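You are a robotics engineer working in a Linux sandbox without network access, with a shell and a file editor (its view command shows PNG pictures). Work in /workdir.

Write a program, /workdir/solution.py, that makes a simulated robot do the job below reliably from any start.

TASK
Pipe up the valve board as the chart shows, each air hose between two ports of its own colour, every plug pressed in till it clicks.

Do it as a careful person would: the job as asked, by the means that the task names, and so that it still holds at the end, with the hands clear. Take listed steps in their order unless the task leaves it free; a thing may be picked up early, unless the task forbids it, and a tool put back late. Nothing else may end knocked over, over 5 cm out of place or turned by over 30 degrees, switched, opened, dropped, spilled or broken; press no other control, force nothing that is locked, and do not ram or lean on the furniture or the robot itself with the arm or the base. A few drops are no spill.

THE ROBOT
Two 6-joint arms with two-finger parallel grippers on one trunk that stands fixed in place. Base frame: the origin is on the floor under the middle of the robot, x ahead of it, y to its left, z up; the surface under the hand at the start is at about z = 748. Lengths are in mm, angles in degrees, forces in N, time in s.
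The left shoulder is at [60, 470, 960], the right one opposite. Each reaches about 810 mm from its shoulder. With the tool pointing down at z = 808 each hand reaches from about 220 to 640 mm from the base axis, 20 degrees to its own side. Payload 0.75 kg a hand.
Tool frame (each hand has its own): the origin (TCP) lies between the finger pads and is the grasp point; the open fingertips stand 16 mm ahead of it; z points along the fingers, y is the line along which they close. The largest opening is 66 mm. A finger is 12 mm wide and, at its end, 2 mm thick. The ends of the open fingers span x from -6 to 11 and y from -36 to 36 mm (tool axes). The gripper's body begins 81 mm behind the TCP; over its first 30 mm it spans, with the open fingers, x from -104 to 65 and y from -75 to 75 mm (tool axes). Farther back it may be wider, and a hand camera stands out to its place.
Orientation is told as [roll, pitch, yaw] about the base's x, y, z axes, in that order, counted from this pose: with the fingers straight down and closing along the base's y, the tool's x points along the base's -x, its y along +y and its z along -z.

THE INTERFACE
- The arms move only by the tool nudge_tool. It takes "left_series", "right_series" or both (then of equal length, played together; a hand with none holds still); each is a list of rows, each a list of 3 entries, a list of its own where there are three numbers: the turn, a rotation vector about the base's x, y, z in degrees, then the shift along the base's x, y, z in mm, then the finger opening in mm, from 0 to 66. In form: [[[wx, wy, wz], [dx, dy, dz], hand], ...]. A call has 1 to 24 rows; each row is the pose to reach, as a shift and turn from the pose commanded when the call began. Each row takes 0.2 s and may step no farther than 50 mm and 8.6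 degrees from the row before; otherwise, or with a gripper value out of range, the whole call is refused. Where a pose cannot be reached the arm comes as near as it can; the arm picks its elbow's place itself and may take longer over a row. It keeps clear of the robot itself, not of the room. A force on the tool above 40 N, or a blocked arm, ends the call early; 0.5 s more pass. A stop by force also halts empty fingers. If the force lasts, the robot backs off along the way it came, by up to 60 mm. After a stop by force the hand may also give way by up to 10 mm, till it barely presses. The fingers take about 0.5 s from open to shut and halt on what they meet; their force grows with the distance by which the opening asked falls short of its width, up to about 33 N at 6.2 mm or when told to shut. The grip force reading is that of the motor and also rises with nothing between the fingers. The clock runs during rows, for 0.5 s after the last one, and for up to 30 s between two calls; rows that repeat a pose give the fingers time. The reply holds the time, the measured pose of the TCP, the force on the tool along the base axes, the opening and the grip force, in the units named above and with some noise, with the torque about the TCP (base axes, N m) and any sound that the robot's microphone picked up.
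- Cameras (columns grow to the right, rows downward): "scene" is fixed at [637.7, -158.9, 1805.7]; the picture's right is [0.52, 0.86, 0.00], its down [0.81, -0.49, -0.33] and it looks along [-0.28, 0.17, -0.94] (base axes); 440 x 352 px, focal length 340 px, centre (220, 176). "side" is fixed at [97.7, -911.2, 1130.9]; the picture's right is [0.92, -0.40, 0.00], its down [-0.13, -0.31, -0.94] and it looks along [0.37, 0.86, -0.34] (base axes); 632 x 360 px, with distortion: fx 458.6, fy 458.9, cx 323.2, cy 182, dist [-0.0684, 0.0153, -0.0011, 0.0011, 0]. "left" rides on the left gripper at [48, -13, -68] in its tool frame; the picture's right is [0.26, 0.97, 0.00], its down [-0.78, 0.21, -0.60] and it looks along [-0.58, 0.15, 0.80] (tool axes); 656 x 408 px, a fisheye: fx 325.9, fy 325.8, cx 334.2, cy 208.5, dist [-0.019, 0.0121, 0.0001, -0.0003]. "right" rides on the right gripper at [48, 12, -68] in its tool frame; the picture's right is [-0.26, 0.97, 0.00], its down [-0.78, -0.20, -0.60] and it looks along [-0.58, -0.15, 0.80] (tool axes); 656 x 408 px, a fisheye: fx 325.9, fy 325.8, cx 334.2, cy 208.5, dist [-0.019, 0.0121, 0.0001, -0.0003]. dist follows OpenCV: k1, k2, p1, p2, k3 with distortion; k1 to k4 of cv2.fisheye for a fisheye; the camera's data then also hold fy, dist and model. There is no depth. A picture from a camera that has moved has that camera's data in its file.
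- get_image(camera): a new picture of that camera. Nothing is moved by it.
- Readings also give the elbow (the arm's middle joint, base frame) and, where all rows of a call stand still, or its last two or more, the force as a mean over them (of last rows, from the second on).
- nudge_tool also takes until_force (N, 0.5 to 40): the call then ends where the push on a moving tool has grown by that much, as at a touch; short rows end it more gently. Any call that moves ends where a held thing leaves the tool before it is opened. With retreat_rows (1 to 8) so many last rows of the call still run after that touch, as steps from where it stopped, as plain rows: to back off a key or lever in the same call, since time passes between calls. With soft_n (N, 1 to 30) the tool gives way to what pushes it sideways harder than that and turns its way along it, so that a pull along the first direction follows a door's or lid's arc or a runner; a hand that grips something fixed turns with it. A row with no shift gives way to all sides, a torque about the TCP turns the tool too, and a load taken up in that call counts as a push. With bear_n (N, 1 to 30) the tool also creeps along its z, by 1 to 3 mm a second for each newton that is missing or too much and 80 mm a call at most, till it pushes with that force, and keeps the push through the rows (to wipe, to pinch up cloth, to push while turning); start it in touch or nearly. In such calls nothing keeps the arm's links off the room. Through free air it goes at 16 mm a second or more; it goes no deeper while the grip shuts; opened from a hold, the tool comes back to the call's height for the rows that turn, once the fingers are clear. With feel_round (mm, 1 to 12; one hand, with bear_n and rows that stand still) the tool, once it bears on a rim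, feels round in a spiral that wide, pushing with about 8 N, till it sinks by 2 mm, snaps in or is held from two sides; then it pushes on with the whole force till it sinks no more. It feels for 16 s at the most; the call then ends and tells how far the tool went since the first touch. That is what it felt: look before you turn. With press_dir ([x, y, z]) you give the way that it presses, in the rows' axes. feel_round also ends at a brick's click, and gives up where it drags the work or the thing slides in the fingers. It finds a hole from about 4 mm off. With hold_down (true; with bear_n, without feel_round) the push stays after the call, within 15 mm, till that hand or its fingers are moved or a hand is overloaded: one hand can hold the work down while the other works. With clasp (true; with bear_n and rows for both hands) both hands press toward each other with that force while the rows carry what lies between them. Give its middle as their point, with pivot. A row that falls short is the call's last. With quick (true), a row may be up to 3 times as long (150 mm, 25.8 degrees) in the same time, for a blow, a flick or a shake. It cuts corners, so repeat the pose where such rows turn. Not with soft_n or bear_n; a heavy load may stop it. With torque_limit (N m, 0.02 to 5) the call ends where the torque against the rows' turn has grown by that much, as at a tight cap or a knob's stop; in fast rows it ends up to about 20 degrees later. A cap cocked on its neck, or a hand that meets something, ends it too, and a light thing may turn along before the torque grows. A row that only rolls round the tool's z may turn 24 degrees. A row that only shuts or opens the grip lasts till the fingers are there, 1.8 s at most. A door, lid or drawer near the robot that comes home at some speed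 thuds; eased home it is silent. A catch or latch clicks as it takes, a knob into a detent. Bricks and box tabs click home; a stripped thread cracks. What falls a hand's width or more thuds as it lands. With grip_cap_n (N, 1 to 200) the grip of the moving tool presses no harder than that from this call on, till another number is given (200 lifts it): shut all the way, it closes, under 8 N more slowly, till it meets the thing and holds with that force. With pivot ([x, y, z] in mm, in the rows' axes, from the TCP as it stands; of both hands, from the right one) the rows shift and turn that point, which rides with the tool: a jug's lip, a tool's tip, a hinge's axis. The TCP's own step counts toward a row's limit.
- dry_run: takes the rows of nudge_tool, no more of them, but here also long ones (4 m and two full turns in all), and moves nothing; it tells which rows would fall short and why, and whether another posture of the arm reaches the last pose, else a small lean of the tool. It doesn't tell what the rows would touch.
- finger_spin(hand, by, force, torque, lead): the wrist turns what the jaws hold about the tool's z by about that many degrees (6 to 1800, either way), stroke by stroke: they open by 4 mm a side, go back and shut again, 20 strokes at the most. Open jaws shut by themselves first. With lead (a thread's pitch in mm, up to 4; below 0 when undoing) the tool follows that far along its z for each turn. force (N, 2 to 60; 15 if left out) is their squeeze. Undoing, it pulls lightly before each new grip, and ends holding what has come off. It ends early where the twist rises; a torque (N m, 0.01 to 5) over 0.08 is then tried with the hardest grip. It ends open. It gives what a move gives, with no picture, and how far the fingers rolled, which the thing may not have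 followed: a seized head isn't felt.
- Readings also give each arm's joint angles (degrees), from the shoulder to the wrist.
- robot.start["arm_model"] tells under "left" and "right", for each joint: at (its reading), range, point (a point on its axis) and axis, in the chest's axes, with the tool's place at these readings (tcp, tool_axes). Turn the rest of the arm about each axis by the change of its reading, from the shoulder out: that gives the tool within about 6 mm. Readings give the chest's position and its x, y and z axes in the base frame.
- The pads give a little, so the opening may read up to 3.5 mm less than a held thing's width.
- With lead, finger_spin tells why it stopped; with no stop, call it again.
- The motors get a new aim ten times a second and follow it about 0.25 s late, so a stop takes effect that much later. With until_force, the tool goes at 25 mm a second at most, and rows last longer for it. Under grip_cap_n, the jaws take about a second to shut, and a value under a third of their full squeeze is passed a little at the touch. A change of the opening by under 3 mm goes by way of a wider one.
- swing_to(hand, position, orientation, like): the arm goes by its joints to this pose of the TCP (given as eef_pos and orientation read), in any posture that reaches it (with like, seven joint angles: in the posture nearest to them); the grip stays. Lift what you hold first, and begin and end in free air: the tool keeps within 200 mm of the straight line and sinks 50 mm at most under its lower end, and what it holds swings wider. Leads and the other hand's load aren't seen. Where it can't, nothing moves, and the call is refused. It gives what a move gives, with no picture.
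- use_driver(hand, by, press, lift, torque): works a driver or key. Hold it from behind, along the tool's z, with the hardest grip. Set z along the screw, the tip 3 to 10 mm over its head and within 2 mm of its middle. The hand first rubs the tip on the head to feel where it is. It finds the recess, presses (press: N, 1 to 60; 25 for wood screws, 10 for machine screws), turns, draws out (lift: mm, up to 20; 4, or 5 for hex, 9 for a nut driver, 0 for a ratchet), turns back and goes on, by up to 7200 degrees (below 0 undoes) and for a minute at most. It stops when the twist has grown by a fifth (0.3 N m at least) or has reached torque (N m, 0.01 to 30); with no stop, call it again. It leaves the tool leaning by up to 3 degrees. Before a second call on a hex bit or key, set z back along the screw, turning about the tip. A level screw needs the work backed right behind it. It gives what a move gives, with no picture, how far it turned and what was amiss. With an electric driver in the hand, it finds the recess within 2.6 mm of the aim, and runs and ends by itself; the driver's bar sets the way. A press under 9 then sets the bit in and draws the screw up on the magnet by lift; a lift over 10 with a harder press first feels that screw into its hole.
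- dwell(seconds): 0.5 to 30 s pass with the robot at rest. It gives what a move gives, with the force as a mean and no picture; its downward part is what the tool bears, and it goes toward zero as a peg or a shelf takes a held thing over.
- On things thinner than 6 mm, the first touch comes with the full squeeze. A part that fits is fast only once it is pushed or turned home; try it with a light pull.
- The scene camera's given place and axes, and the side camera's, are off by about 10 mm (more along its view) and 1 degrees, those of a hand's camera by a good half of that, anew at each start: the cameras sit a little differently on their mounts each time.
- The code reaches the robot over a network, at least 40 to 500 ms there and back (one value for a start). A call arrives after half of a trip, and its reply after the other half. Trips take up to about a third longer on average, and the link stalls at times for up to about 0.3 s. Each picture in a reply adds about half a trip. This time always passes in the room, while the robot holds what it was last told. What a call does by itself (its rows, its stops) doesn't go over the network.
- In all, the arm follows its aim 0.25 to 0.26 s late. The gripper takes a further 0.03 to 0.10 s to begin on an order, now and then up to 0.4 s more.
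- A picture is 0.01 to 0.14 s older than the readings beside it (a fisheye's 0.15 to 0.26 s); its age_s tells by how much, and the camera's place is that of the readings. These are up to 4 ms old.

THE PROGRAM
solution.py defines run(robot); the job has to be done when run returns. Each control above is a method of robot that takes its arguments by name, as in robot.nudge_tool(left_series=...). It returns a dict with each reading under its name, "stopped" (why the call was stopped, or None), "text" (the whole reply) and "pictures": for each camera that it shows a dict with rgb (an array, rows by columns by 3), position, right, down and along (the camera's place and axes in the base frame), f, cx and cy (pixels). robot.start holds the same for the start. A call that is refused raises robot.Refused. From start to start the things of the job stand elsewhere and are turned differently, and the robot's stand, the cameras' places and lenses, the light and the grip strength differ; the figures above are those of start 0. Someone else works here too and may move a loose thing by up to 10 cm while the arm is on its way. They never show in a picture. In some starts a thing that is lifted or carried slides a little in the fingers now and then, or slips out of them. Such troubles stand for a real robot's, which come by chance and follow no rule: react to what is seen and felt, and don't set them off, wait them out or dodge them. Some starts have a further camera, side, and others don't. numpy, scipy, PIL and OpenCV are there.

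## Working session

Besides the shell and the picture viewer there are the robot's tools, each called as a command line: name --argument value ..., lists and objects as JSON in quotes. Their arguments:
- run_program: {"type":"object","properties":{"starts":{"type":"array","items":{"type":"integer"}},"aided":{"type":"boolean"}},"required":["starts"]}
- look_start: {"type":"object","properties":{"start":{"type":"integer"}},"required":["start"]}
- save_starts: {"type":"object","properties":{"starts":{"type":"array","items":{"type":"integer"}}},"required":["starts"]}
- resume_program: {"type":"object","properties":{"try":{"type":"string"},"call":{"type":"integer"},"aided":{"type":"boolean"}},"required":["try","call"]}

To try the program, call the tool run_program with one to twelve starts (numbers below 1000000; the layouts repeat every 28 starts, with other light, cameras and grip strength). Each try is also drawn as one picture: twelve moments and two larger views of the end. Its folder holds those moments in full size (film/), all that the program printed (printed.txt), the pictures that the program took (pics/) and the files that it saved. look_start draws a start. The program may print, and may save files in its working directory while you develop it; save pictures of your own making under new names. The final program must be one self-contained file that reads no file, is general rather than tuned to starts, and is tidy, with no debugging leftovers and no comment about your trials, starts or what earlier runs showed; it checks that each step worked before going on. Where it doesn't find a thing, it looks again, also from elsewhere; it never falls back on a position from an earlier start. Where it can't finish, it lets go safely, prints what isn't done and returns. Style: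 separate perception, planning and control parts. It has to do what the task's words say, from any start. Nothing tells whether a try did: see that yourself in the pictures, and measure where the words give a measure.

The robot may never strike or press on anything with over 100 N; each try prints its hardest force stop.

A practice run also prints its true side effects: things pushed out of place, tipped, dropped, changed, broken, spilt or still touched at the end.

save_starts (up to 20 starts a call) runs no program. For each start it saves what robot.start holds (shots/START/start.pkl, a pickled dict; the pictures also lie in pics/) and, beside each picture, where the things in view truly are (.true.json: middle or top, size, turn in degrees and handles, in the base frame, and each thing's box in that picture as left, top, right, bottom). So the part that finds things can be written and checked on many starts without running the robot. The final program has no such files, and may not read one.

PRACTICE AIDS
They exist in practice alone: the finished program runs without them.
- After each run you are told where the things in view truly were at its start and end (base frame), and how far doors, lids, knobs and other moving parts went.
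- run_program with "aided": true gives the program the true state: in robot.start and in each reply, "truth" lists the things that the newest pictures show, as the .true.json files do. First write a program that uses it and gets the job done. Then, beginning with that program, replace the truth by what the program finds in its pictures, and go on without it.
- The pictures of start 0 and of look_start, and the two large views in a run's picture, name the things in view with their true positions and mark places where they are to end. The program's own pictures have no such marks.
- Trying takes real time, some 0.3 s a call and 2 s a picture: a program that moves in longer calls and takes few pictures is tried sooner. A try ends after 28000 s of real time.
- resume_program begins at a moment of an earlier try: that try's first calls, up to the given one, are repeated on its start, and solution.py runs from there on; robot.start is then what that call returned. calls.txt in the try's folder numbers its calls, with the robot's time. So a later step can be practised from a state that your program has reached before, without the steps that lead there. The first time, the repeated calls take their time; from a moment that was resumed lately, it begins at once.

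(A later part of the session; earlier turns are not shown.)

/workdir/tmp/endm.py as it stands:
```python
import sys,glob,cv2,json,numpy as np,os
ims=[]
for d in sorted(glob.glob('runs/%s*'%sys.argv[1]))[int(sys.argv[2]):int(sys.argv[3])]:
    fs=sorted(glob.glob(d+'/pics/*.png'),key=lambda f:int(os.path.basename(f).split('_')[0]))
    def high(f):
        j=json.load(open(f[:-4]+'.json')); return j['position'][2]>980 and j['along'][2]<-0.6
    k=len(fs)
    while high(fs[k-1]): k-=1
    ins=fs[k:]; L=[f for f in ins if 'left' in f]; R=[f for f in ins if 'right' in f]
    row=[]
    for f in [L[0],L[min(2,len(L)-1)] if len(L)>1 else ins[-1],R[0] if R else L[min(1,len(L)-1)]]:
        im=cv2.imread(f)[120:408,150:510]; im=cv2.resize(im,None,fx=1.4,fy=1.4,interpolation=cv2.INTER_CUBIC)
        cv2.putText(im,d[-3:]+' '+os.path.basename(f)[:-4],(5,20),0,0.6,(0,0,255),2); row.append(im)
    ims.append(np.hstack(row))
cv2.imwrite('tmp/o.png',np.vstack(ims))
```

View /workdir/tmp/o1.png

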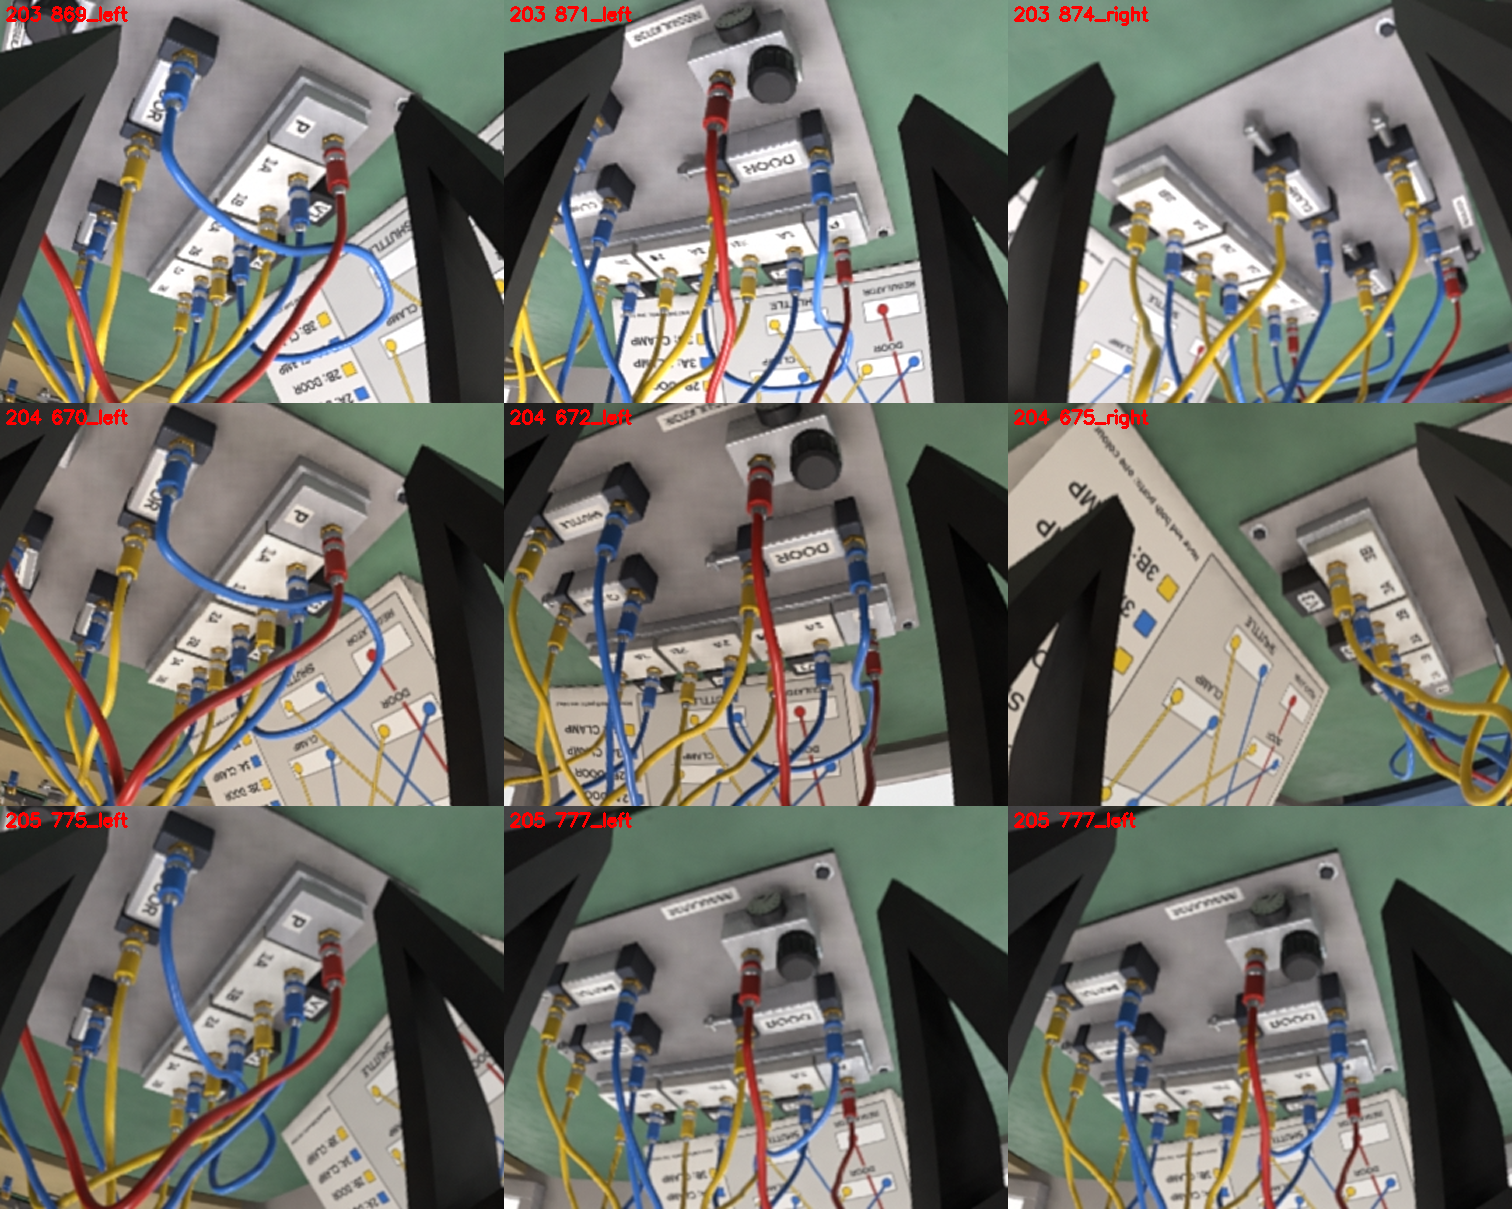

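View /workdir/tmp/o2.png

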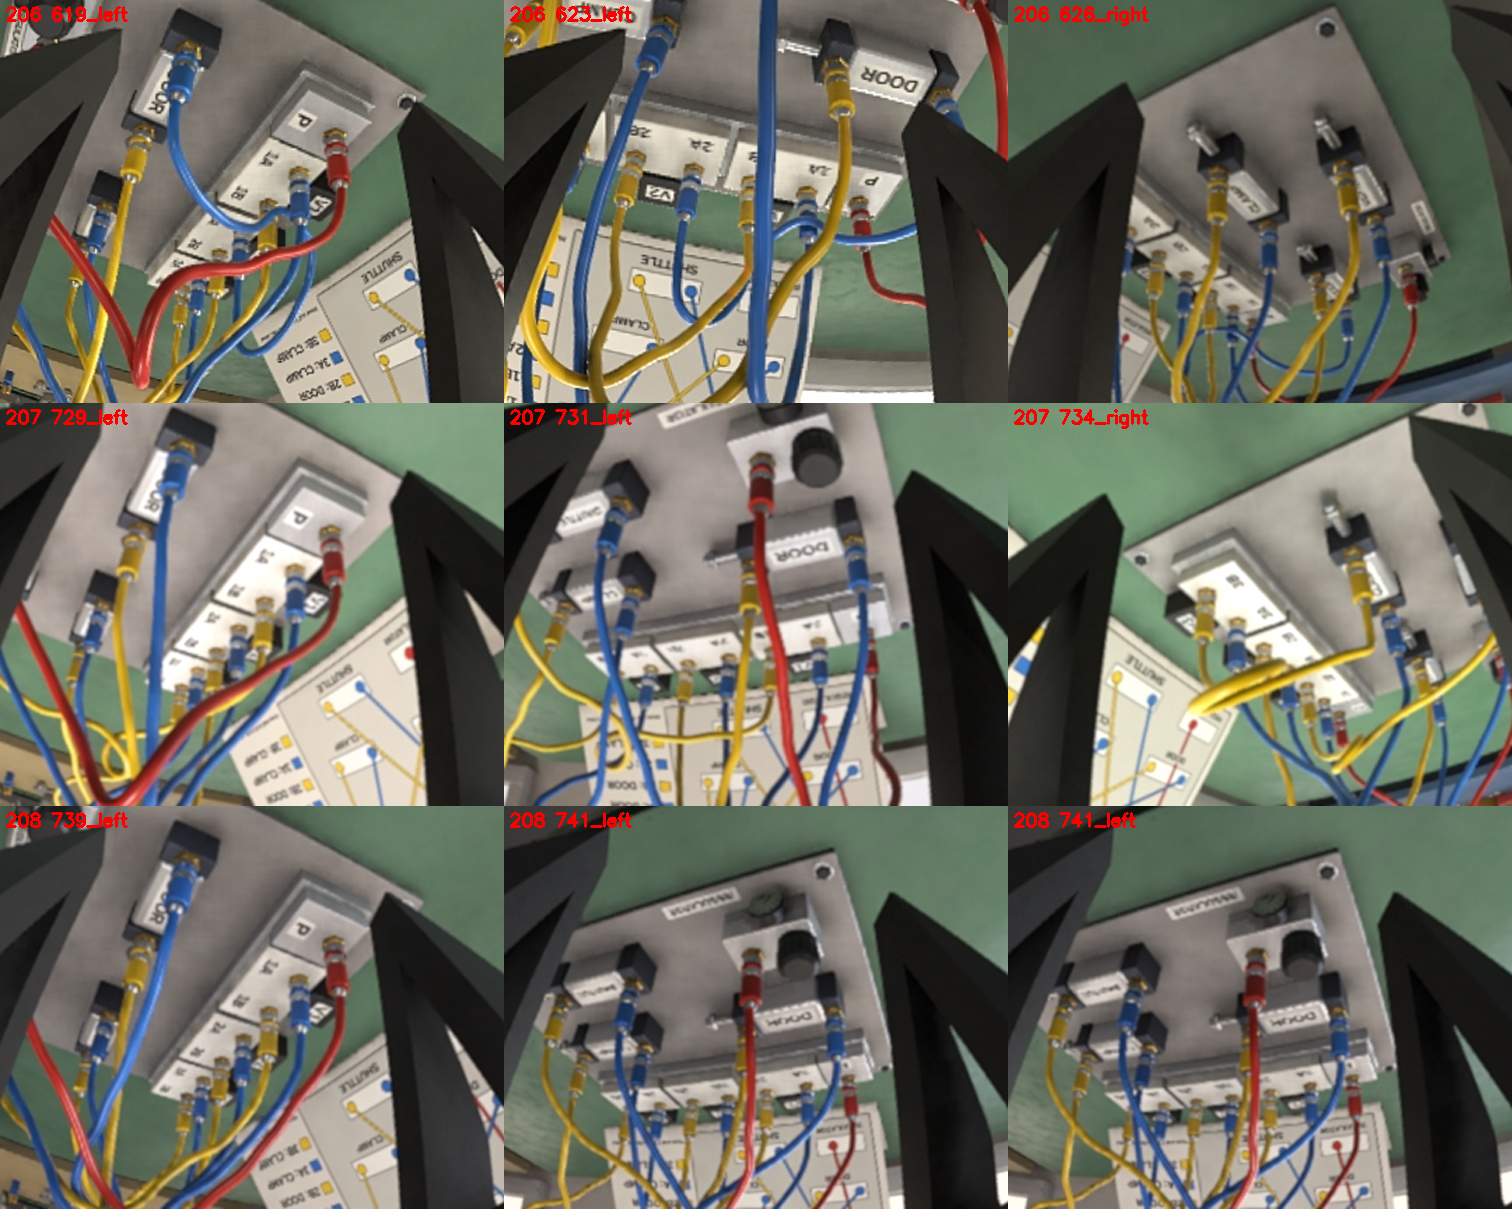

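View /workdir/tmp/o3.png

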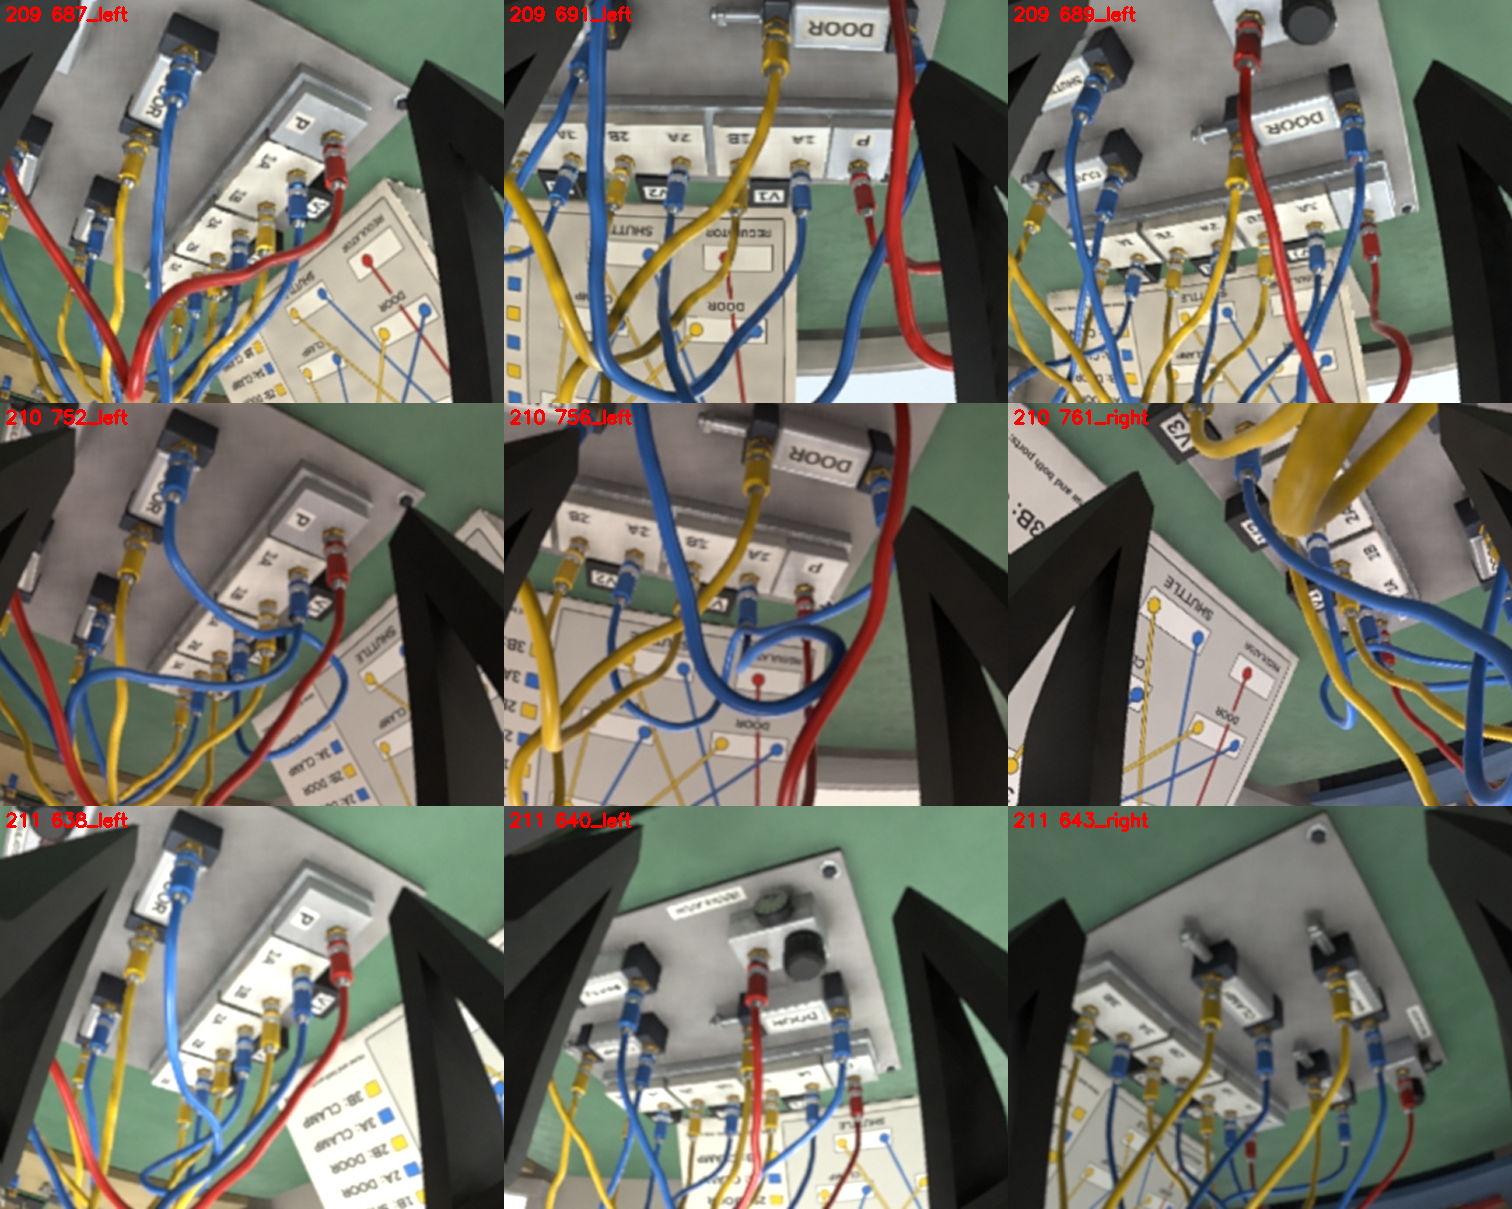

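run_program --starts '[212,213,214,215,216,217,218,219,220,221,222,223]'

```text
start 212: the program ran to its end; ended at 1071 s after 607 calls; force stops 0; side effects: none; picture: runs/024_start212/film.png
truly, at the start (base frame, mm): red air hose middle [317.0, 350.0, 744.0]; red hose plug middle [273.0, 238.0, 746.0], turned -11.0 degrees; red hose plug middle [318.0, 230.0, 746.0], turned -11.0 degrees; blue air hose middle [425.0, 295.0, 744.0]; blue hose plug middle [365.0, 193.0, 746.0], turned -19.0 degrees; blue hose plug middle [401.0, 179.0, 746.0], turned -22.0 degrees; yellow air hose middle [315.0, -392.0, 744.0]; yellow hose plug middle [294.0, -274.0, 746.0], turned -1.0 degrees; yellow hose plug middle [340.0, -275.0, 746.0], turned -1.0 degrees; blue air hose middle [394.0, -443.0, 744.0]; blue hose plug middle [399.0, -324.0, 746.0], turned -12.0 degrees; blue hose plug middle [444.0, -333.0, 746.0], turned -15.0 degrees; yellow air hose middle [456.0, 357.0, 748.0]; yellow hose plug middle [503.0, 248.0, 747.0], turned -171.0 degrees; yellow hose plug middle [522.0, 267.0, 746.0], turned -133.0 degrees; blue air hose middle [603.0, 347.0, 744.0]
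truly, at the end (base frame, mm): red air hose middle [439.0, 58.0, 908.0]; red hose plug middle [533.0, 82.0, 803.0], turned 125.0 degrees; red hose plug middle [335.0, 55.0, 803.0], turned -111.0 degrees; blue air hose middle [426.0, 2.0, 900.0]; blue hose plug middle [335.0, -47.0, 803.0], turned 63.0 degrees; blue hose plug middle [533.0, 38.0, 803.0], turned 120.0 degrees; yellow air hose middle [458.0, -50.0, 903.0]; yellow hose plug middle [418.0, 17.0, 803.0], turned 165.0 degrees; yellow hose plug middle [533.0, -94.0, 803.0], turned 116.0 degrees; blue air hose middle [488.0, -96.0, 914.0]; blue hose plug middle [533.0, -138.0, 803.0], turned 132.0 degrees; blue hose plug middle [418.0, -87.0, 803.0], turned 18.0 degrees; yellow air hose middle [430.0, -54.0, 903.0]; yellow hose plug middle [533.0, -6.0, 803.0], turned -56.0 degrees; yellow hose plug middle [335.0, -123.0, 803.0], turned -133.0 degrees; blue air hose middle [456.0, 2.0, 903.0]
All 7 hoses are plugged in as the chart shows.

start 213: the program ran to its end; ended at 1256 s after 582 calls; force stops 0; side effects: none; picture: runs/024_start213/film.png
truly, at the start (base frame, mm): red air hose middle [391.0, 412.0, 746.0]; red hose plug middle [357.0, 288.0, 746.0], turned -1.0 degrees; red hose plug middle [479.0, 314.0, 747.0], turned 22.0 degrees; blue air hose middle [424.0, 340.0, 744.0]; blue hose plug middle [359.0, 238.0, 746.0], turned -20.0 degrees; blue hose plug middle [411.0, 220.0, 746.0], turned -17.0 degrees; yellow air hose middle [411.0, -346.0, 744.0]; yellow hose plug middle [383.0, -230.0, 746.0], turned 2.0 degrees; yellow hose plug middle [429.0, -228.0, 746.0], turned 2.0 degrees; blue air hose middle [498.0, -402.0, 744.0]; blue hose plug middle [475.0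, -285.0, 746.0], turned 1.0 degrees; blue hose plug middle [521.0, -284.0, 746.0], turned 0.0 degrees; yellow air hose middle [513.0, 387.0, 744.0]; yellow hose plug middle [505.0, 268.0, 746.0], turned 7.0 degrees; yellow hose plug middle [551.0, 273.0, 746.0], turned 7.0 degrees; blue air hose middle [704.0, 350.0, 744.0]
truly, at the end (base frame, mm): red air hose middle [488.0, 104.0, 908.0]; red hose plug middle [583.0, 132.0, 803.0], turned 122.0 degrees; red hose plug middle [385.0, 105.0, 803.0], turned -117.0 degrees; blue air hose middle [481.0, 51.0, 903.0]; blue hose plug middle [385.0, 3.0, 803.0], turned 59.0 degrees; blue hose plug middle [582.0, 88.0, 803.0], turned 120.0 degrees; yellow air hose middle [536.0, -108.0, 915.0]; yellow hose plug middle [583.0, -132.0, 803.0], turned 118.0 degrees; yellow hose plug middle [468.0, -113.0, 803.0], turned 12.0 degrees; blue air hose middle [516.0, 63.0, 898.0]; blue hose plug middle [468.0, 143.0, 803.0], turned 119.0 degrees; blue hose plug middle [583.0, 0.0, 803.0], turned 97.0 degrees; yellow air hose middle [516.0, 9.0, 915.0]; yellow hose plug middle [468.0, 67.0, 803.0], turned -158.0 degrees; yellow hose plug middle [583.0, -44.0, 803.0], turned -65.0 degrees; blue air hose middle [530.0, -66.0, 917.0]
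All 7 hoses are plugged in as the chart shows.

start 214: the program ran to its end; ended at 1100 s after 598 calls; force stops 0; side effects: none; picture: runs/024_start214/film.png
truly, at the start (base frame, mm): red air hose middle [258.0, 318.0, 744.0]; red hose plug middle [259.0, 198.0, 746.0], turned 11.0 degrees; red hose plug middle [304.0, 207.0, 746.0], turned 11.0 degrees; blue air hose middle [360.0, 297.0, 744.0]; blue hose plug middle [356.0, 177.0, 746.0], turned 10.0 degrees; blue hose plug middle [402.0, 185.0, 746.0], turned 10.0 degrees; yellow air hose middle [254.0, -413.0, 744.0]; yellow hose plug middle [257.0, -293.0, 746.0], turned -13.0 degrees; yellow hose plug middle [302.0, -303.0, 746.0], turned -13.0 degrees; blue air hose middle [456.0, -392.0, 744.0]; blue hose plug middle [417.0, -278.0, 746.0], turned 9.0 degrees; blue hose plug middle [461.0, -273.0, 746.0], turned 9.0 degrees; yellow air hose middle [432.0, 294.0, 744.0]; yellow hose plug middle [451.0, 176.0, 746.0], turned 20.0 degrees; yellow hose plug middle [494.0, 191.0, 746.0], turned 20.0 degrees; blue air hose middle [510.0, 326.0, 744.0]
truly, at the end (base frame, mm): red air hose middle [429.0, 79.0, 900.0]; red hose plug middle [335.0, 55.0, 803.0], turned 53.0 degrees; red hose plug middle [533.0, 82.0, 803.0], turned 114.0 degrees; blue air hose middle [462.0, 11.0, 909.0]; blue hose plug middle [533.0, -50.0, 803.0], turned 150.0 degrees; blue hose plug middle [418.0, 93.0, 803.0], turned 130.0 degrees; yellow air hose middle [438.0, -54.0, 902.0]; yellow hose plug middle [533.0, -6.0, 803.0], turned 117.0 degrees; yellow hose plug middle [335.0, -123.0, 803.0], turned 26.0 degrees; blue air hose middle [491.0, -92.0, 912.0]; blue hose plug middle [533.0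, -138.0, 803.0], turned 118.0 degrees; blue hose plug middle [418.0, -87.0, 803.0], turned 11.0 degrees; yellow air hose middle [476.0, -44.0, 913.0]; yellow hose plug middle [533.0, -94.0, 803.0], turned 119.0 degrees; yellow hose plug middle [418.0, 17.0, 803.0], turned -161.0 degrees; blue air hose middle [427.0, 2.0, 900.0]
All 7 hoses are plugged in as the chart shows.

start 215: the program ran to its end; ended at 1160 s after 652 calls; force stops 0; side effects: none; picture: runs/024_start215/film.png
truly, at the start (base frame, mm): red air hose middle [304.0, 235.0, 744.0]; red hose plug middle [326.0, 117.0, 746.0], turned 21.0 degrees; red hose plug middle [369.0, 134.0, 746.0], turned 21.0 degrees; blue air hose middle [423.0, 299.0, 744.0]; blue hose plug middle [413.0, 180.0, 746.0], turned 7.0 degrees; blue hose plug middle [459.0, 185.0, 746.0], turned 6.0 degrees; yellow air hose middle [303.0, -439.0, 744.0]; yellow hose plug middle [322.0, -321.0, 746.0], turned -20.0 degrees; yellow hose plug middle [365.0, -337.0, 746.0], turned -20.0 degrees; blue air hose middle [459.0, -500.0, 749.0]; blue hose plug middle [432.0, -386.0, 747.0], turned -166.0 degrees; blue hose plug middle [504.0, -392.0, 747.0], turned 151.0 degrees; yellow air hose middle [551.0, 284.0, 744.0]; yellow hose plug middle [509.0, 169.0, 746.0], turned -11.0 degrees; yellow hose plug middle [548.0, 168.0, 746.0], turned -14.0 degrees; blue air hose middle [668.0, 317.0, 746.0]
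truly, at the end (base frame, mm): red air hose middle [480.0, 23.0, 904.0]; red hose plug middle [386.0, 5.0, 803.0], turned 52.0 degrees; red hose plug middle [583.0, 32.0, 803.0], turned 98.0 degrees; blue air hose middle [522.0, -40.0, 910.0]; blue hose plug middle [468.0, 43.0, 803.0], turned 132.0 degrees; blue hose plug middle [583.0, -100.0, 803.0], turned -77.0 degrees; yellow air hose middle [487.0, -104.0, 874.0]; yellow hose plug middle [583.0, -56.0, 803.0], turned 139.0 degrees; yellow hose plug middle [385.0, -173.0, 803.0], turned -38.0 degrees; blue air hose middle [532.0, -150.0, 915.0]; blue hose plug middle [468.0, -137.0, 803.0], turned -161.0 degrees; blue hose plug middle [583.0, -188.0, 803.0], turned -88.0 degrees; yellow air hose middle [522.0, -97.0, 913.0]; yellow hose plug middle [583.0, -144.0, 803.0], turned 114.0 degrees; yellow hose plug middle [468.0, -33.0, 803.0], turned -161.0 degrees; blue air hose middle [480.0, -42.0, 900.0]
Trying again: the right hand missed the yellow hose.
All 7 hoses are plugged in as the chart shows.

start 216: the program ran to its end; ended at 1093 s after 612 calls; force stops 0; side effects: none; picture: runs/024_start216/film.png
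truly, at the start (base frame, mm): red air hose middle [244.0, 279.0, 744.0]; red hose plug middle [254.0, 159.0, 746.0], turned 16.0 degrees; red hose plug middle [298.0, 172.0, 746.0], turned 16.0 degrees; blue air hose middle [349.0, 334.0, 745.0]; blue hose plug middle [369.0, 220.0, 746.0], turned 19.0 degrees; blue hose plug middle [341.0, 221.0, 747.0], turned -22.0 degrees; yellow air hose middle [268.0, -392.0, 744.0]; yellow hose plug middle [248.0, -274.0, 746.0], turned -2.0 degrees; yellow hose plug middle [294.0, -275.0, 746.0], turned -2.0 degrees; blue air hose middle [421.0, -409.0, 744.0]; blue hose plug middle [403.0, -291.0, 746.0], turned -2.0 degrees; blue hose plug middle [449.0, -293.0, 746.0], turned -2.0 degrees; yellow air hose middle [462.0, 278.0, 744.0]; yellow hose plug middle [451.0, 160.0, 746.0], turned 4.0 degrees; yellow hose plug middle [475.0, 161.0, 746.0], turned -4.0 degrees; blue air hose middle [676.0, 309.0, 744.0]
truly, at the end (base frame, mm): red air hose middle [431.0, 75.0, 902.0]; red hose plug middle [335.0, 55.0, 803.0], turned 72.0 degrees; red hose plug middle [533.0, 82.0, 803.0], turned 91.0 degrees; blue air hose middle [428.0, 3.0, 899.0]; blue hose plug middle [335.0, -47.0, 803.0], turned 80.0 degrees; blue hose plug middle [533.0, 39.0, 803.0], turned 120.0 degrees; yellow air hose middle [465.0, -38.0, 907.0]; yellow hose plug middle [418.0, 17.0, 803.0], turned -175.0 degrees; yellow hose plug middle [533.0, -94.0, 803.0], turned 110.0 degrees; blue air hose middle [478.0, -92.0, 904.0]; blue hose plug middle [533.0, -138.0, 803.0], turned 119.0 degrees; blue hose plug middle [418.0, -87.0, 803.0], turned 2.0 degrees; yellow air hose middle [443.0, -73.0, 906.0]; yellow hose plug middle [533.0, -6.0,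 803.0], turned 122.0 degrees; yellow hose plug middle [336.0, -123.0, 803.0], turned -137.0 degrees; blue air hose middle [513.0, 22.0, 868.0]
All 7 hoses are plugged in as the chart shows.

start 217: the program ran to its end; ended at 1234 s after 697 calls; force stops 0; side effects: none; picture: runs/024_start217/film.png
truly, at the start (base frame, mm): red air hose middle [327.0, 405.0, 744.0]; red hose plug middle [291.0, 291.0, 746.0], turned -7.0 degrees; red hose plug middle [337.0, 286.0, 746.0], turned -7.0 degrees; blue air hose middle [420.0, 439.0, 744.0]; blue hose plug middle [380.0, 326.0, 746.0], turned -8.0 degrees; blue hose plug middle [425.0, 319.0, 746.0], turned -8.0 degrees; yellow air hose middle [338.0, -305.0, 744.0]; yellow hose plug middle [295.0, -193.0, 746.0], turned 9.0 degrees; yellow hose plug middle [341.0, -186.0, 746.0], turned 9.0 degrees; blue air hose middle [493.0, -313.0, 744.0]; blue hose plug middle [421.0, -217.0, 746.0], turned 26.0 degrees; blue hose plug middle [463.0, -197.0, 746.0], turned 26.0 degrees; yellow air hose middle [485.0, 403.0, 744.0]; yellow hose plug middle [462.0, 285.0, 746.0], turned 0.0 degrees; yellow hose plug middle [508.0, 285.0, 746.0], turned 0.0 degrees; blue air hose middle [568.0, 459.0, 744.0]
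truly, at the end (base frame, mm): red air hose middle [430.0, 179.0, 897.0]; red hose plug middle [335.0, 155.0, 803.0], turned 97.0 degrees; red hose plug middle [533.0, 182.0, 803.0], turned 124.0 degrees; blue air hose middle [465.0, 113.0, 910.0]; blue hose plug middle [533.0, 50.0, 803.0], turned 129.0 degrees; blue hose plug middle [418.0, 193.0, 803.0], turned 130.0 degrees; yellow air hose middle [481.0, -57.0, 917.0]; yellow hose plug middle [533.0, -82.0, 803.0], turned 104.0 degrees; yellow hose plug middle [418.0, -63.0, 803.0], turned 51.0 degrees; blue air hose middle [480.0, -15.0, 918.0]; blue hose plug middle [533.0, -38.0, 803.0], turned 112.0 degrees; blue hose plug middle [418.0, 13.0, 803.0], turned 21.0 degrees; yellow air hose middle [466.0, 56.0, 914.0]; yellow hose plug middle [418.0, 117.0, 803.0], turned -159.0 degrees; yellow hose plug middle [533.0, 6.0, 803.0], turned -71.0 degrees; blue air hose middle [427.0, 104.0, 900.0]
Trying again: the plug didn't click into SHUTTLE B.
Trying again: the plug has turned in the right hand.
Trying again: the left hand lost its hold.
All 7 hoses are plugged in as the chart shows.

start 218: the program ran to its end; ended at 1063 s after 622 calls; force stops 0; side effects: none; picture: runs/024_start218/film.png
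truly, at the start (base frame, mm): red air hose middle [256.0, 333.0, 744.0]; red hose plug middle [256.0, 213.0, 746.0], turned 11.0 degrees; red hose plug middle [301.0, 222.0, 746.0], turned 11.0 degrees; blue air hose middle [378.0, 291.0, 744.0]; blue hose plug middle [343.0, 177.0, 746.0], turned -6.0 degrees; blue hose plug middle [389.0, 172.0, 746.0], turned -6.0 degrees; yellow air hose middle [307.0, -386.0, 744.0]; yellow hose plug middle [302.0, -266.0, 746.0], turned -9.0 degrees; yellow hose plug middle [348.0, -274.0, 746.0], turned -9.0 degrees; blue air hose middle [473.0, -401.0, 744.0]; blue hose plug middle [420.0, -294.0, 746.0], turned 15.0 degrees; blue hose plug middle [464.0, -281.0, 746.0], turned 15.0 degrees; yellow air hose middle [475.0, 321.0, 744.0]; yellow hose plug middle [440.0, 206.0, 746.0], turned -6.0 degrees; yellow hose plug middle [486.0, 202.0, 746.0], turned -6.0 degrees; blue air hose middle [577.0, 352.0, 744.0]
truly, at the end (base frame, mm): red air hose middle [431.0, 76.0, 903.0]; red hose plug middle [336.0, 55.0, 803.0], turned 67.0 degrees; red hose plug middle [533.0, 82.0, 803.0], turned 91.0 degrees; blue air hose middle [437.0, -21.0, 906.0]; blue hose plug middle [533.0, 38.0, 803.0], turned 121.0 degrees; blue hose plug middle [335.0, -47.0, 803.0], turned -136.0 degrees; yellow air hose middle [470.0, -195.0, 903.0]; yellow hose plug middle [418.0, -163.0, 803.0], turned 141.0 degrees; yellow hose plug middle [533.0, -182.0, 803.0], turned 117.0 degrees; blue air hose middle [471.0, -94.0, 914.0]; blue hose plug middle [533.0, -138.0, 803.0], turned 117.0 degrees; blue hose plug middle [418.0, -87.0, 803.0], turned 16.0 degrees; yellow air hose middle [462.0, -33.0, 906.0]; yellow hose plug middle [418.0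, 17.0, 803.0], turned -168.0 degrees; yellow hose plug middle [533.0, -94.0, 803.0], turned -43.0 degrees; blue air hose middle [518.0, 46.0, 882.0]
Trying again: the plug didn't click into 1B.
All 7 hoses are plugged in as the chart shows.

start 219: the program ran to its end; ended at 1296 s after 625 calls; force stops 0; side effects: none; picture: runs/024_start219/film.png
truly, at the start (base frame, mm): red air hose middle [267.0, 396.0, 744.0]; red hose plug middle [296.0, 279.0, 746.0], turned 25.0 degrees; red hose plug middle [338.0, 298.0, 746.0], turned 25.0 degrees; blue air hose middle [392.0, 351.0, 744.0]; blue hose plug middle [382.0, 231.0, 746.0], turned 6.0 degrees; blue hose plug middle [427.0, 236.0, 746.0], turned 6.0 degrees; yellow air hose middle [279.0, -356.0, 744.0]; yellow hose plug middle [278.0, -236.0, 746.0], turned -11.0 degrees; yellow hose plug middle [323.0, -245.0, 746.0], turned -11.0 degrees; blue air hose middle [482.0, -377.0, 744.0]; blue hose plug middle [416.0, -277.0, 746.0], turned 23.0 degrees; blue hose plug middle [458.0, -259.0, 746.0], turned 23.0 degrees; yellow air hose middle [512.0, 376.0, 744.0]; yellow hose plug middle [470.0, 263.0, 746.0], turned -10.0 degrees; yellow hose plug middle [515.0, 256.0, 746.0], turned -10.0 degrees; blue air hose middle [586.0, 341.0, 744.0]
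truly, at the end (base frame, mm): red air hose middle [443.0, 87.0, 898.0]; red hose plug middle [533.0, 132.0, 803.0], turned 90.0 degrees; red hose plug middle [335.0, 105.0, 803.0], turned -100.0 degrees; blue air hose middle [518.0, 91.0, 869.0]; blue hose plug middle [418.0, 143.0, 803.0], turned 166.0 degrees; blue hose plug middle [533.0, 0.0, 803.0], turned -88.0 degrees; yellow air hose middle [430.0, 5.0, 899.0]; yellow hose plug middle [533.0, 44.0, 803.0], turned 102.0 degrees; yellow hose plug middle [335.0, -73.0, 803.0], turned 40.0 degrees; blue air hose middle [485.0, -50.0, 916.0]; blue hose plug middle [533.0, -88.0, 803.0], turned 119.0 degrees; blue hose plug middle [418.0, -37.0, 803.0], turned 15.0 degrees; yellow air hose middle [474.0, 4.0, 915.0]; yellow hose plug middle [418.0, 67.0, 803.0], turned -130.0 degrees; yellow hose plug middle [533.0, -44.0, 803.0], turned -81.0 degrees; blue air hose middle [439.0, 37.0, 907.0]
All 7 hoses are plugged in as the chart shows.

start 220: the program ran to its end; ended at 1130 s after 588 calls; force stops 0; side effects: none; picture: runs/024_start220/film.png
truly, at the start (base frame, mm): red air hose middle [327.0, 235.0, 744.0]; red hose plug middle [322.0, 116.0, 746.0], turned 8.0 degrees; red hose plug middle [367.0, 122.0, 746.0], turned 8.0 degrees; blue air hose middle [443.0, 247.0, 744.0]; blue hose plug middle [407.0, 133.0, 746.0], turned -7.0 degrees; blue hose plug middle [453.0, 127.0, 746.0], turned -7.0 degrees; yellow air hose middle [308.0, -438.0, 744.0]; yellow hose plug middle [314.0, -319.0, 746.0], turned -14.0 degrees; yellow hose plug middle [359.0, -330.0, 746.0], turned -14.0 degrees; blue air hose middle [475.0, -502.0, 744.0]; blue hose plug middle [457.0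, -384.0, 746.0], turned -2.0 degrees; blue hose plug middle [503.0, -385.0, 746.0], turned -2.0 degrees; yellow air hose middle [528.0, 298.0, 744.0]; yellow hose plug middle [499.0, 181.0, 746.0], turned -3.0 degrees; yellow hose plug middle [545.0, 179.0, 746.0], turned -3.0 degrees; blue air hose middle [680.0, 254.0, 744.0]
truly, at the end (base frame, mm): red air hose middle [479.0, 29.0, 898.0]; red hose plug middle [385.0, 5.0, 803.0], turned 77.0 degrees; red hose plug middle [583.0, 32.0, 803.0], turned 122.0 degrees; blue air hose middle [511.0, -40.0, 907.0]; blue hose plug middle [583.0, -100.0, 803.0], turned 135.0 degrees; blue hose plug middle [468.0, 43.0, 803.0], turned 131.0 degrees; yellow air hose middle [539.0, -209.0, 911.0]; yellow hose plug middle [583.0, -232.0, 803.0], turned 118.0 degrees; yellow hose plug middle [468.0, -213.0, 803.0], turned -60.0 degrees; blue air hose middle [516.0, -171.0, 909.0]; blue hose plug middle [468.0, -137.0, 803.0], turned 164.0 degrees; blue hose plug middle [583.0, -188.0, 803.0], turned 119.0 degrees; yellow air hose middle [513.0, -88.0, 908.0]; yellow hose plug middle [468.0, -33.0, 803.0], turned -159.0 degrees; yellow hose plug middle [583.0, -144.0, 803.0], turned -69.0 degrees; blue air hose middle [493.0, -62.0, 908.0]
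All 7 hoses are plugged in as the chart shows.

start 221: the program ran to its end; ended at 1275 s after 699 calls; force stops 0; side effects: none; picture: runs/024_start221/film.png
truly, at the start (base frame, mm): red air hose middle [336.0, 228.0, 751.0]; red hose plug middle [271.0, 133.0, 747.0], turned 121.0 degrees; red hose plug middle [295.0, 121.0, 746.0], turned 167.0 degrees; blue air hose middle [341.0, 238.0, 747.0]; blue hose plug middle [432.0, 164.0, 747.0], turned -138.0 degrees; blue hose plug middle [443.0, 188.0, 748.0], turned -97.0 degrees; yellow air hose middle [357.0, -449.0, 744.0]; yellow hose plug middle [333.0, -331.0, 746.0], turned 1.0 degrees; yellow hose plug middle [379.0, -331.0, 746.0], turned 1.0 degrees; blue air hose middle [448.0, -494.0, 745.0]; blue hose plug middle [417.0, -377.0, 746.0], turned 4.0 degrees; blue hose plug middle [462.0, -377.0, 747.0], turned -2.0 degrees; yellow air hose middle [510.0, 279.0, 744.0]; yellow hose plug middle [471.0, 165.0, 746.0], turned -8.0 degrees; yellow hose plug middle [517.0, 159.0, 746.0], turned -8.0 degrees; blue air hose middle [627.0, 258.0, 744.0]
truly, at the end (base frame, mm): red air hose middle [437.0, 5.0, 907.0]; red hose plug middle [335.0, 5.0, 803.0], turned 50.0 degrees; red hose plug middle [533.0, 32.0, 803.0], turned -57.0 degrees; blue air hose middle [437.0, -61.0, 908.0]; blue hose plug middle [336.0, -97.0, 803.0], turned 11.0 degrees; blue hose plug middle [532.0, -12.0, 803.0], turned -32.0 degrees; yellow air hose middle [478.0, -222.0, 911.0]; yellow hose plug middle [418.0, -213.0, 803.0], turned -5.0 degrees; yellow hose plug middle [533.0, -232.0, 803.0], turned 116.0 degrees; blue air hose middle [487.0, -147.0, 915.0]; blue hose plug middle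 [533.0, -188.0, 803.0], turned 119.0 degrees; blue hose plug middle [418.0, -137.0, 803.0], turned 30.0 degrees; yellow air hose middle [476.0, -94.0, 913.0]; yellow hose plug middle [533.0, -144.0, 803.0], turned 127.0 degrees; yellow hose plug middle [418.0, -33.0, 803.0], turned -172.0 degrees; blue air hose middle [459.0, -44.0, 907.0]
Trying again: the yellow hose came up tangled.
Trying again: the plug has turned in the right hand.
All 7 hoses are plugged in as the chart shows.

start 222: the program ran to its end; ended at 1282 s after 638 calls; force stops 0; side effects: none; picture: runs/024_start222/film.png
truly, at the start (base frame, mm): red air hose middle [290.0, 403.0, 744.0]; red hose plug middle [294.0, 283.0, 746.0], turned 13.0 degrees; red hose plug middle [339.0, 293.0, 746.0], turned 13.0 degrees; blue air hose middle [401.0, 368.0, 744.0]; blue hose plug middle [380.0, 251.0, 746.0], turned 1.0 degrees; blue hose plug middle [426.0, 252.0, 746.0], turned 1.0 degrees; yellow air hose middle [352.0, -345.0, 744.0]; yellow hose plug middle [331.0, -227.0, 746.0], turned -1.0 degrees; yellow hose plug middle [377.0, -228.0, 746.0], turned -1.0 degrees; blue air hose middle [451.0, -369.0, 744.0]; blue hose plug middle [422.0, -252.0, 746.0], turned 3.0 degrees; blue hose plug middle [468.0, -250.0, 746.0], turned 3.0 degrees; yellow air hose middle [485.0, 353.0, 744.0]; yellow hose plug middle [462.0, 235.0, 746.0], turned 0.0 degrees; yellow hose plug middle [508.0, 235.0, 746.0], turned 0.0 degrees; blue air hose middle [592.0, 341.0, 744.0]
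truly, at the end (base frame, mm): red air hose middle [439.0, 102.0, 908.0]; red hose plug middle [533.0, 132.0, 803.0], turned 122.0 degrees; red hose plug middle [335.0, 105.0, 803.0], turned -113.0 degrees; blue air hose middle [512.0, 72.0, 869.0]; blue hose plug middle [418.0, 143.0, 803.0], turned 129.0 degrees; blue hose plug middle [533.0, 0.0, 803.0], turned -99.0 degrees; yellow air hose middle [486.0, -108.0, 915.0]; yellow hose plug middle [533.0, -132.0, 803.0], turned 112.0 degrees; yellow hose plug middle [418.0, -113.0, 803.0], turned 26.0 degrees; blue air hose middle [487.0, -55.0, 916.0]; blue hose plug middle [533.0, -88.0, 803.0], turned 90.0 degrees; blue hose plug middle [418.0, -37.0, 803.0], turned 1.0 degrees; yellow air hose middle [463.0, 5.0, 914.0]; yellow hose plug middle [418.0, 67.0, 803.0], turned -149.0 degrees; yellow hose plug middle [533.0, -44.0, 803.0], turned -71.0 degrees; blue air hose middle [429.0, 49.0, 899.0]
Trying again: the plug has turned in the right hand.
All 7 hoses are plugged in as the chart shows.

start 223: the program ran to its end; ended at 1055 s after 591 calls; force stops 0; side effects: none; picture: runs/024_start223/film.png
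truly, at the start (base frame, mm): red air hose middle [291.0, 308.0, 744.0]; red hose plug middle [271.0, 190.0, 746.0], turned 2.0 degrees; red hose plug middle [317.0, 191.0, 746.0], turned 1.0 degrees; blue air hose middle [382.0, 295.0, 744.0]; blue hose plug middle [362.0, 177.0, 746.0], turned 2.0 degrees; blue hose plug middle [408.0, 179.0, 746.0], turned 2.0 degrees; yellow air hose middle [384.0, -419.0, 745.0]; yellow hose plug middle [280.0, -350.0, 746.0], turned 44.0 degrees; yellow hose plug middle [350.0, -300.0, 746.0], turned 29.0 degrees; blue air hose middle [435.0, -418.0, 747.0]; blue hose plug middle [460.0, -300.0, 747.0], turned -24.0 degrees; blue hose plug middle [476.0, -310.0, 746.0], turned -10.0 degrees; yellow air hose middle [446.0, 332.0, 744.0]; yellow hose plug middle [457.0, 212.0, 746.0], turned 16.0 degrees; yellow hose plug middle [501.0, 225.0, 746.0], turned 16.0 degrees; blue air hose middle [599.0, 342.0, 744.0]
truly, at the end (base frame, mm): red air hose middle [442.0, 44.0, 902.0]; red hose plug middle [533.0, 82.0, 803.0], turned 114.0 degrees; red hose plug middle [335.0, 55.0, 803.0], turned -107.0 degrees; blue air hose middle [485.0, -112.0, 916.0]; blue hose plug middle [418.0, -87.0, 803.0], turned -168.0 degrees; blue hose plug middle [533.0, -138.0, 803.0], turned -74.0 degrees; yellow air hose middle [443.0, -74.0, 905.0]; yellow hose plug middle [335.0, -123.0, 803.0], turned 33.0 degrees; yellow hose plug middle [532.0, -6.0, 803.0], turned -55.0 degrees; blue air hose middle [436.0, -1.0, 907.0]; blue hose plug middle [533.0, 38.0, 803.0], turned 91.0 degrees; blue hose plug middle [335.0, -47.0, 803.0], turned 79.0 degrees; yellow air hose middle [465.0, -40.0, 915.0]; yellow hose plug middle [418.0, 17.0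, 803.0], turned -135.0 degrees; yellow hose plug middle [533.0, -94.0, 803.0], turned -66.0 degrees; blue air hose middle [512.0, 21.0, 865.0]
All 7 hoses are plugged in as the chart shows.
```

```bash
cd /workdir; cmp solution.py old/final_023.py && cmp solution.py runs/024_start223/solution.py && echo same; rm -f tmp/o?.png; for i in 0 1 2 3; do python3 tmp/endm.py 024 $((i*3)) $((i*3+3)) && cp tmp/o.png tmp/o$i.png; done; ls tmp/o?.png; grep -h "" runs/02[34]_*/printed.txt | cut -c1-90 | sort | uniq -c
```

```text
same
tmp/o0.png
tmp/o1.png
tmp/o2.png
tmp/o3.png
     24 All 7 hoses are plugged in as the chart shows.
      1 Trying again: stopped in row 3 (left hand): the force on the tool passed its limit at 40 N
      4 Trying again: the blue hose doesn't hang free.
      1 Trying again: the left hand lost its hold.
      1 Trying again: the plug didn't click into 1B.
      1 Trying again: the plug didn't click into SHUTTLE B.
      1 Trying again: the plug has turned in the left hand.
      3 Trying again: the plug has turned in the right hand.
      3 Trying again: the right hand lost its hold.
      1 Trying again: the right hand missed the blue hose.
      1 Trying again: the right hand missed the yellow hose.
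      3 Trying again: the right hand pushes the hose away.
      1 Trying again: the yellow hose came up tangled.
```

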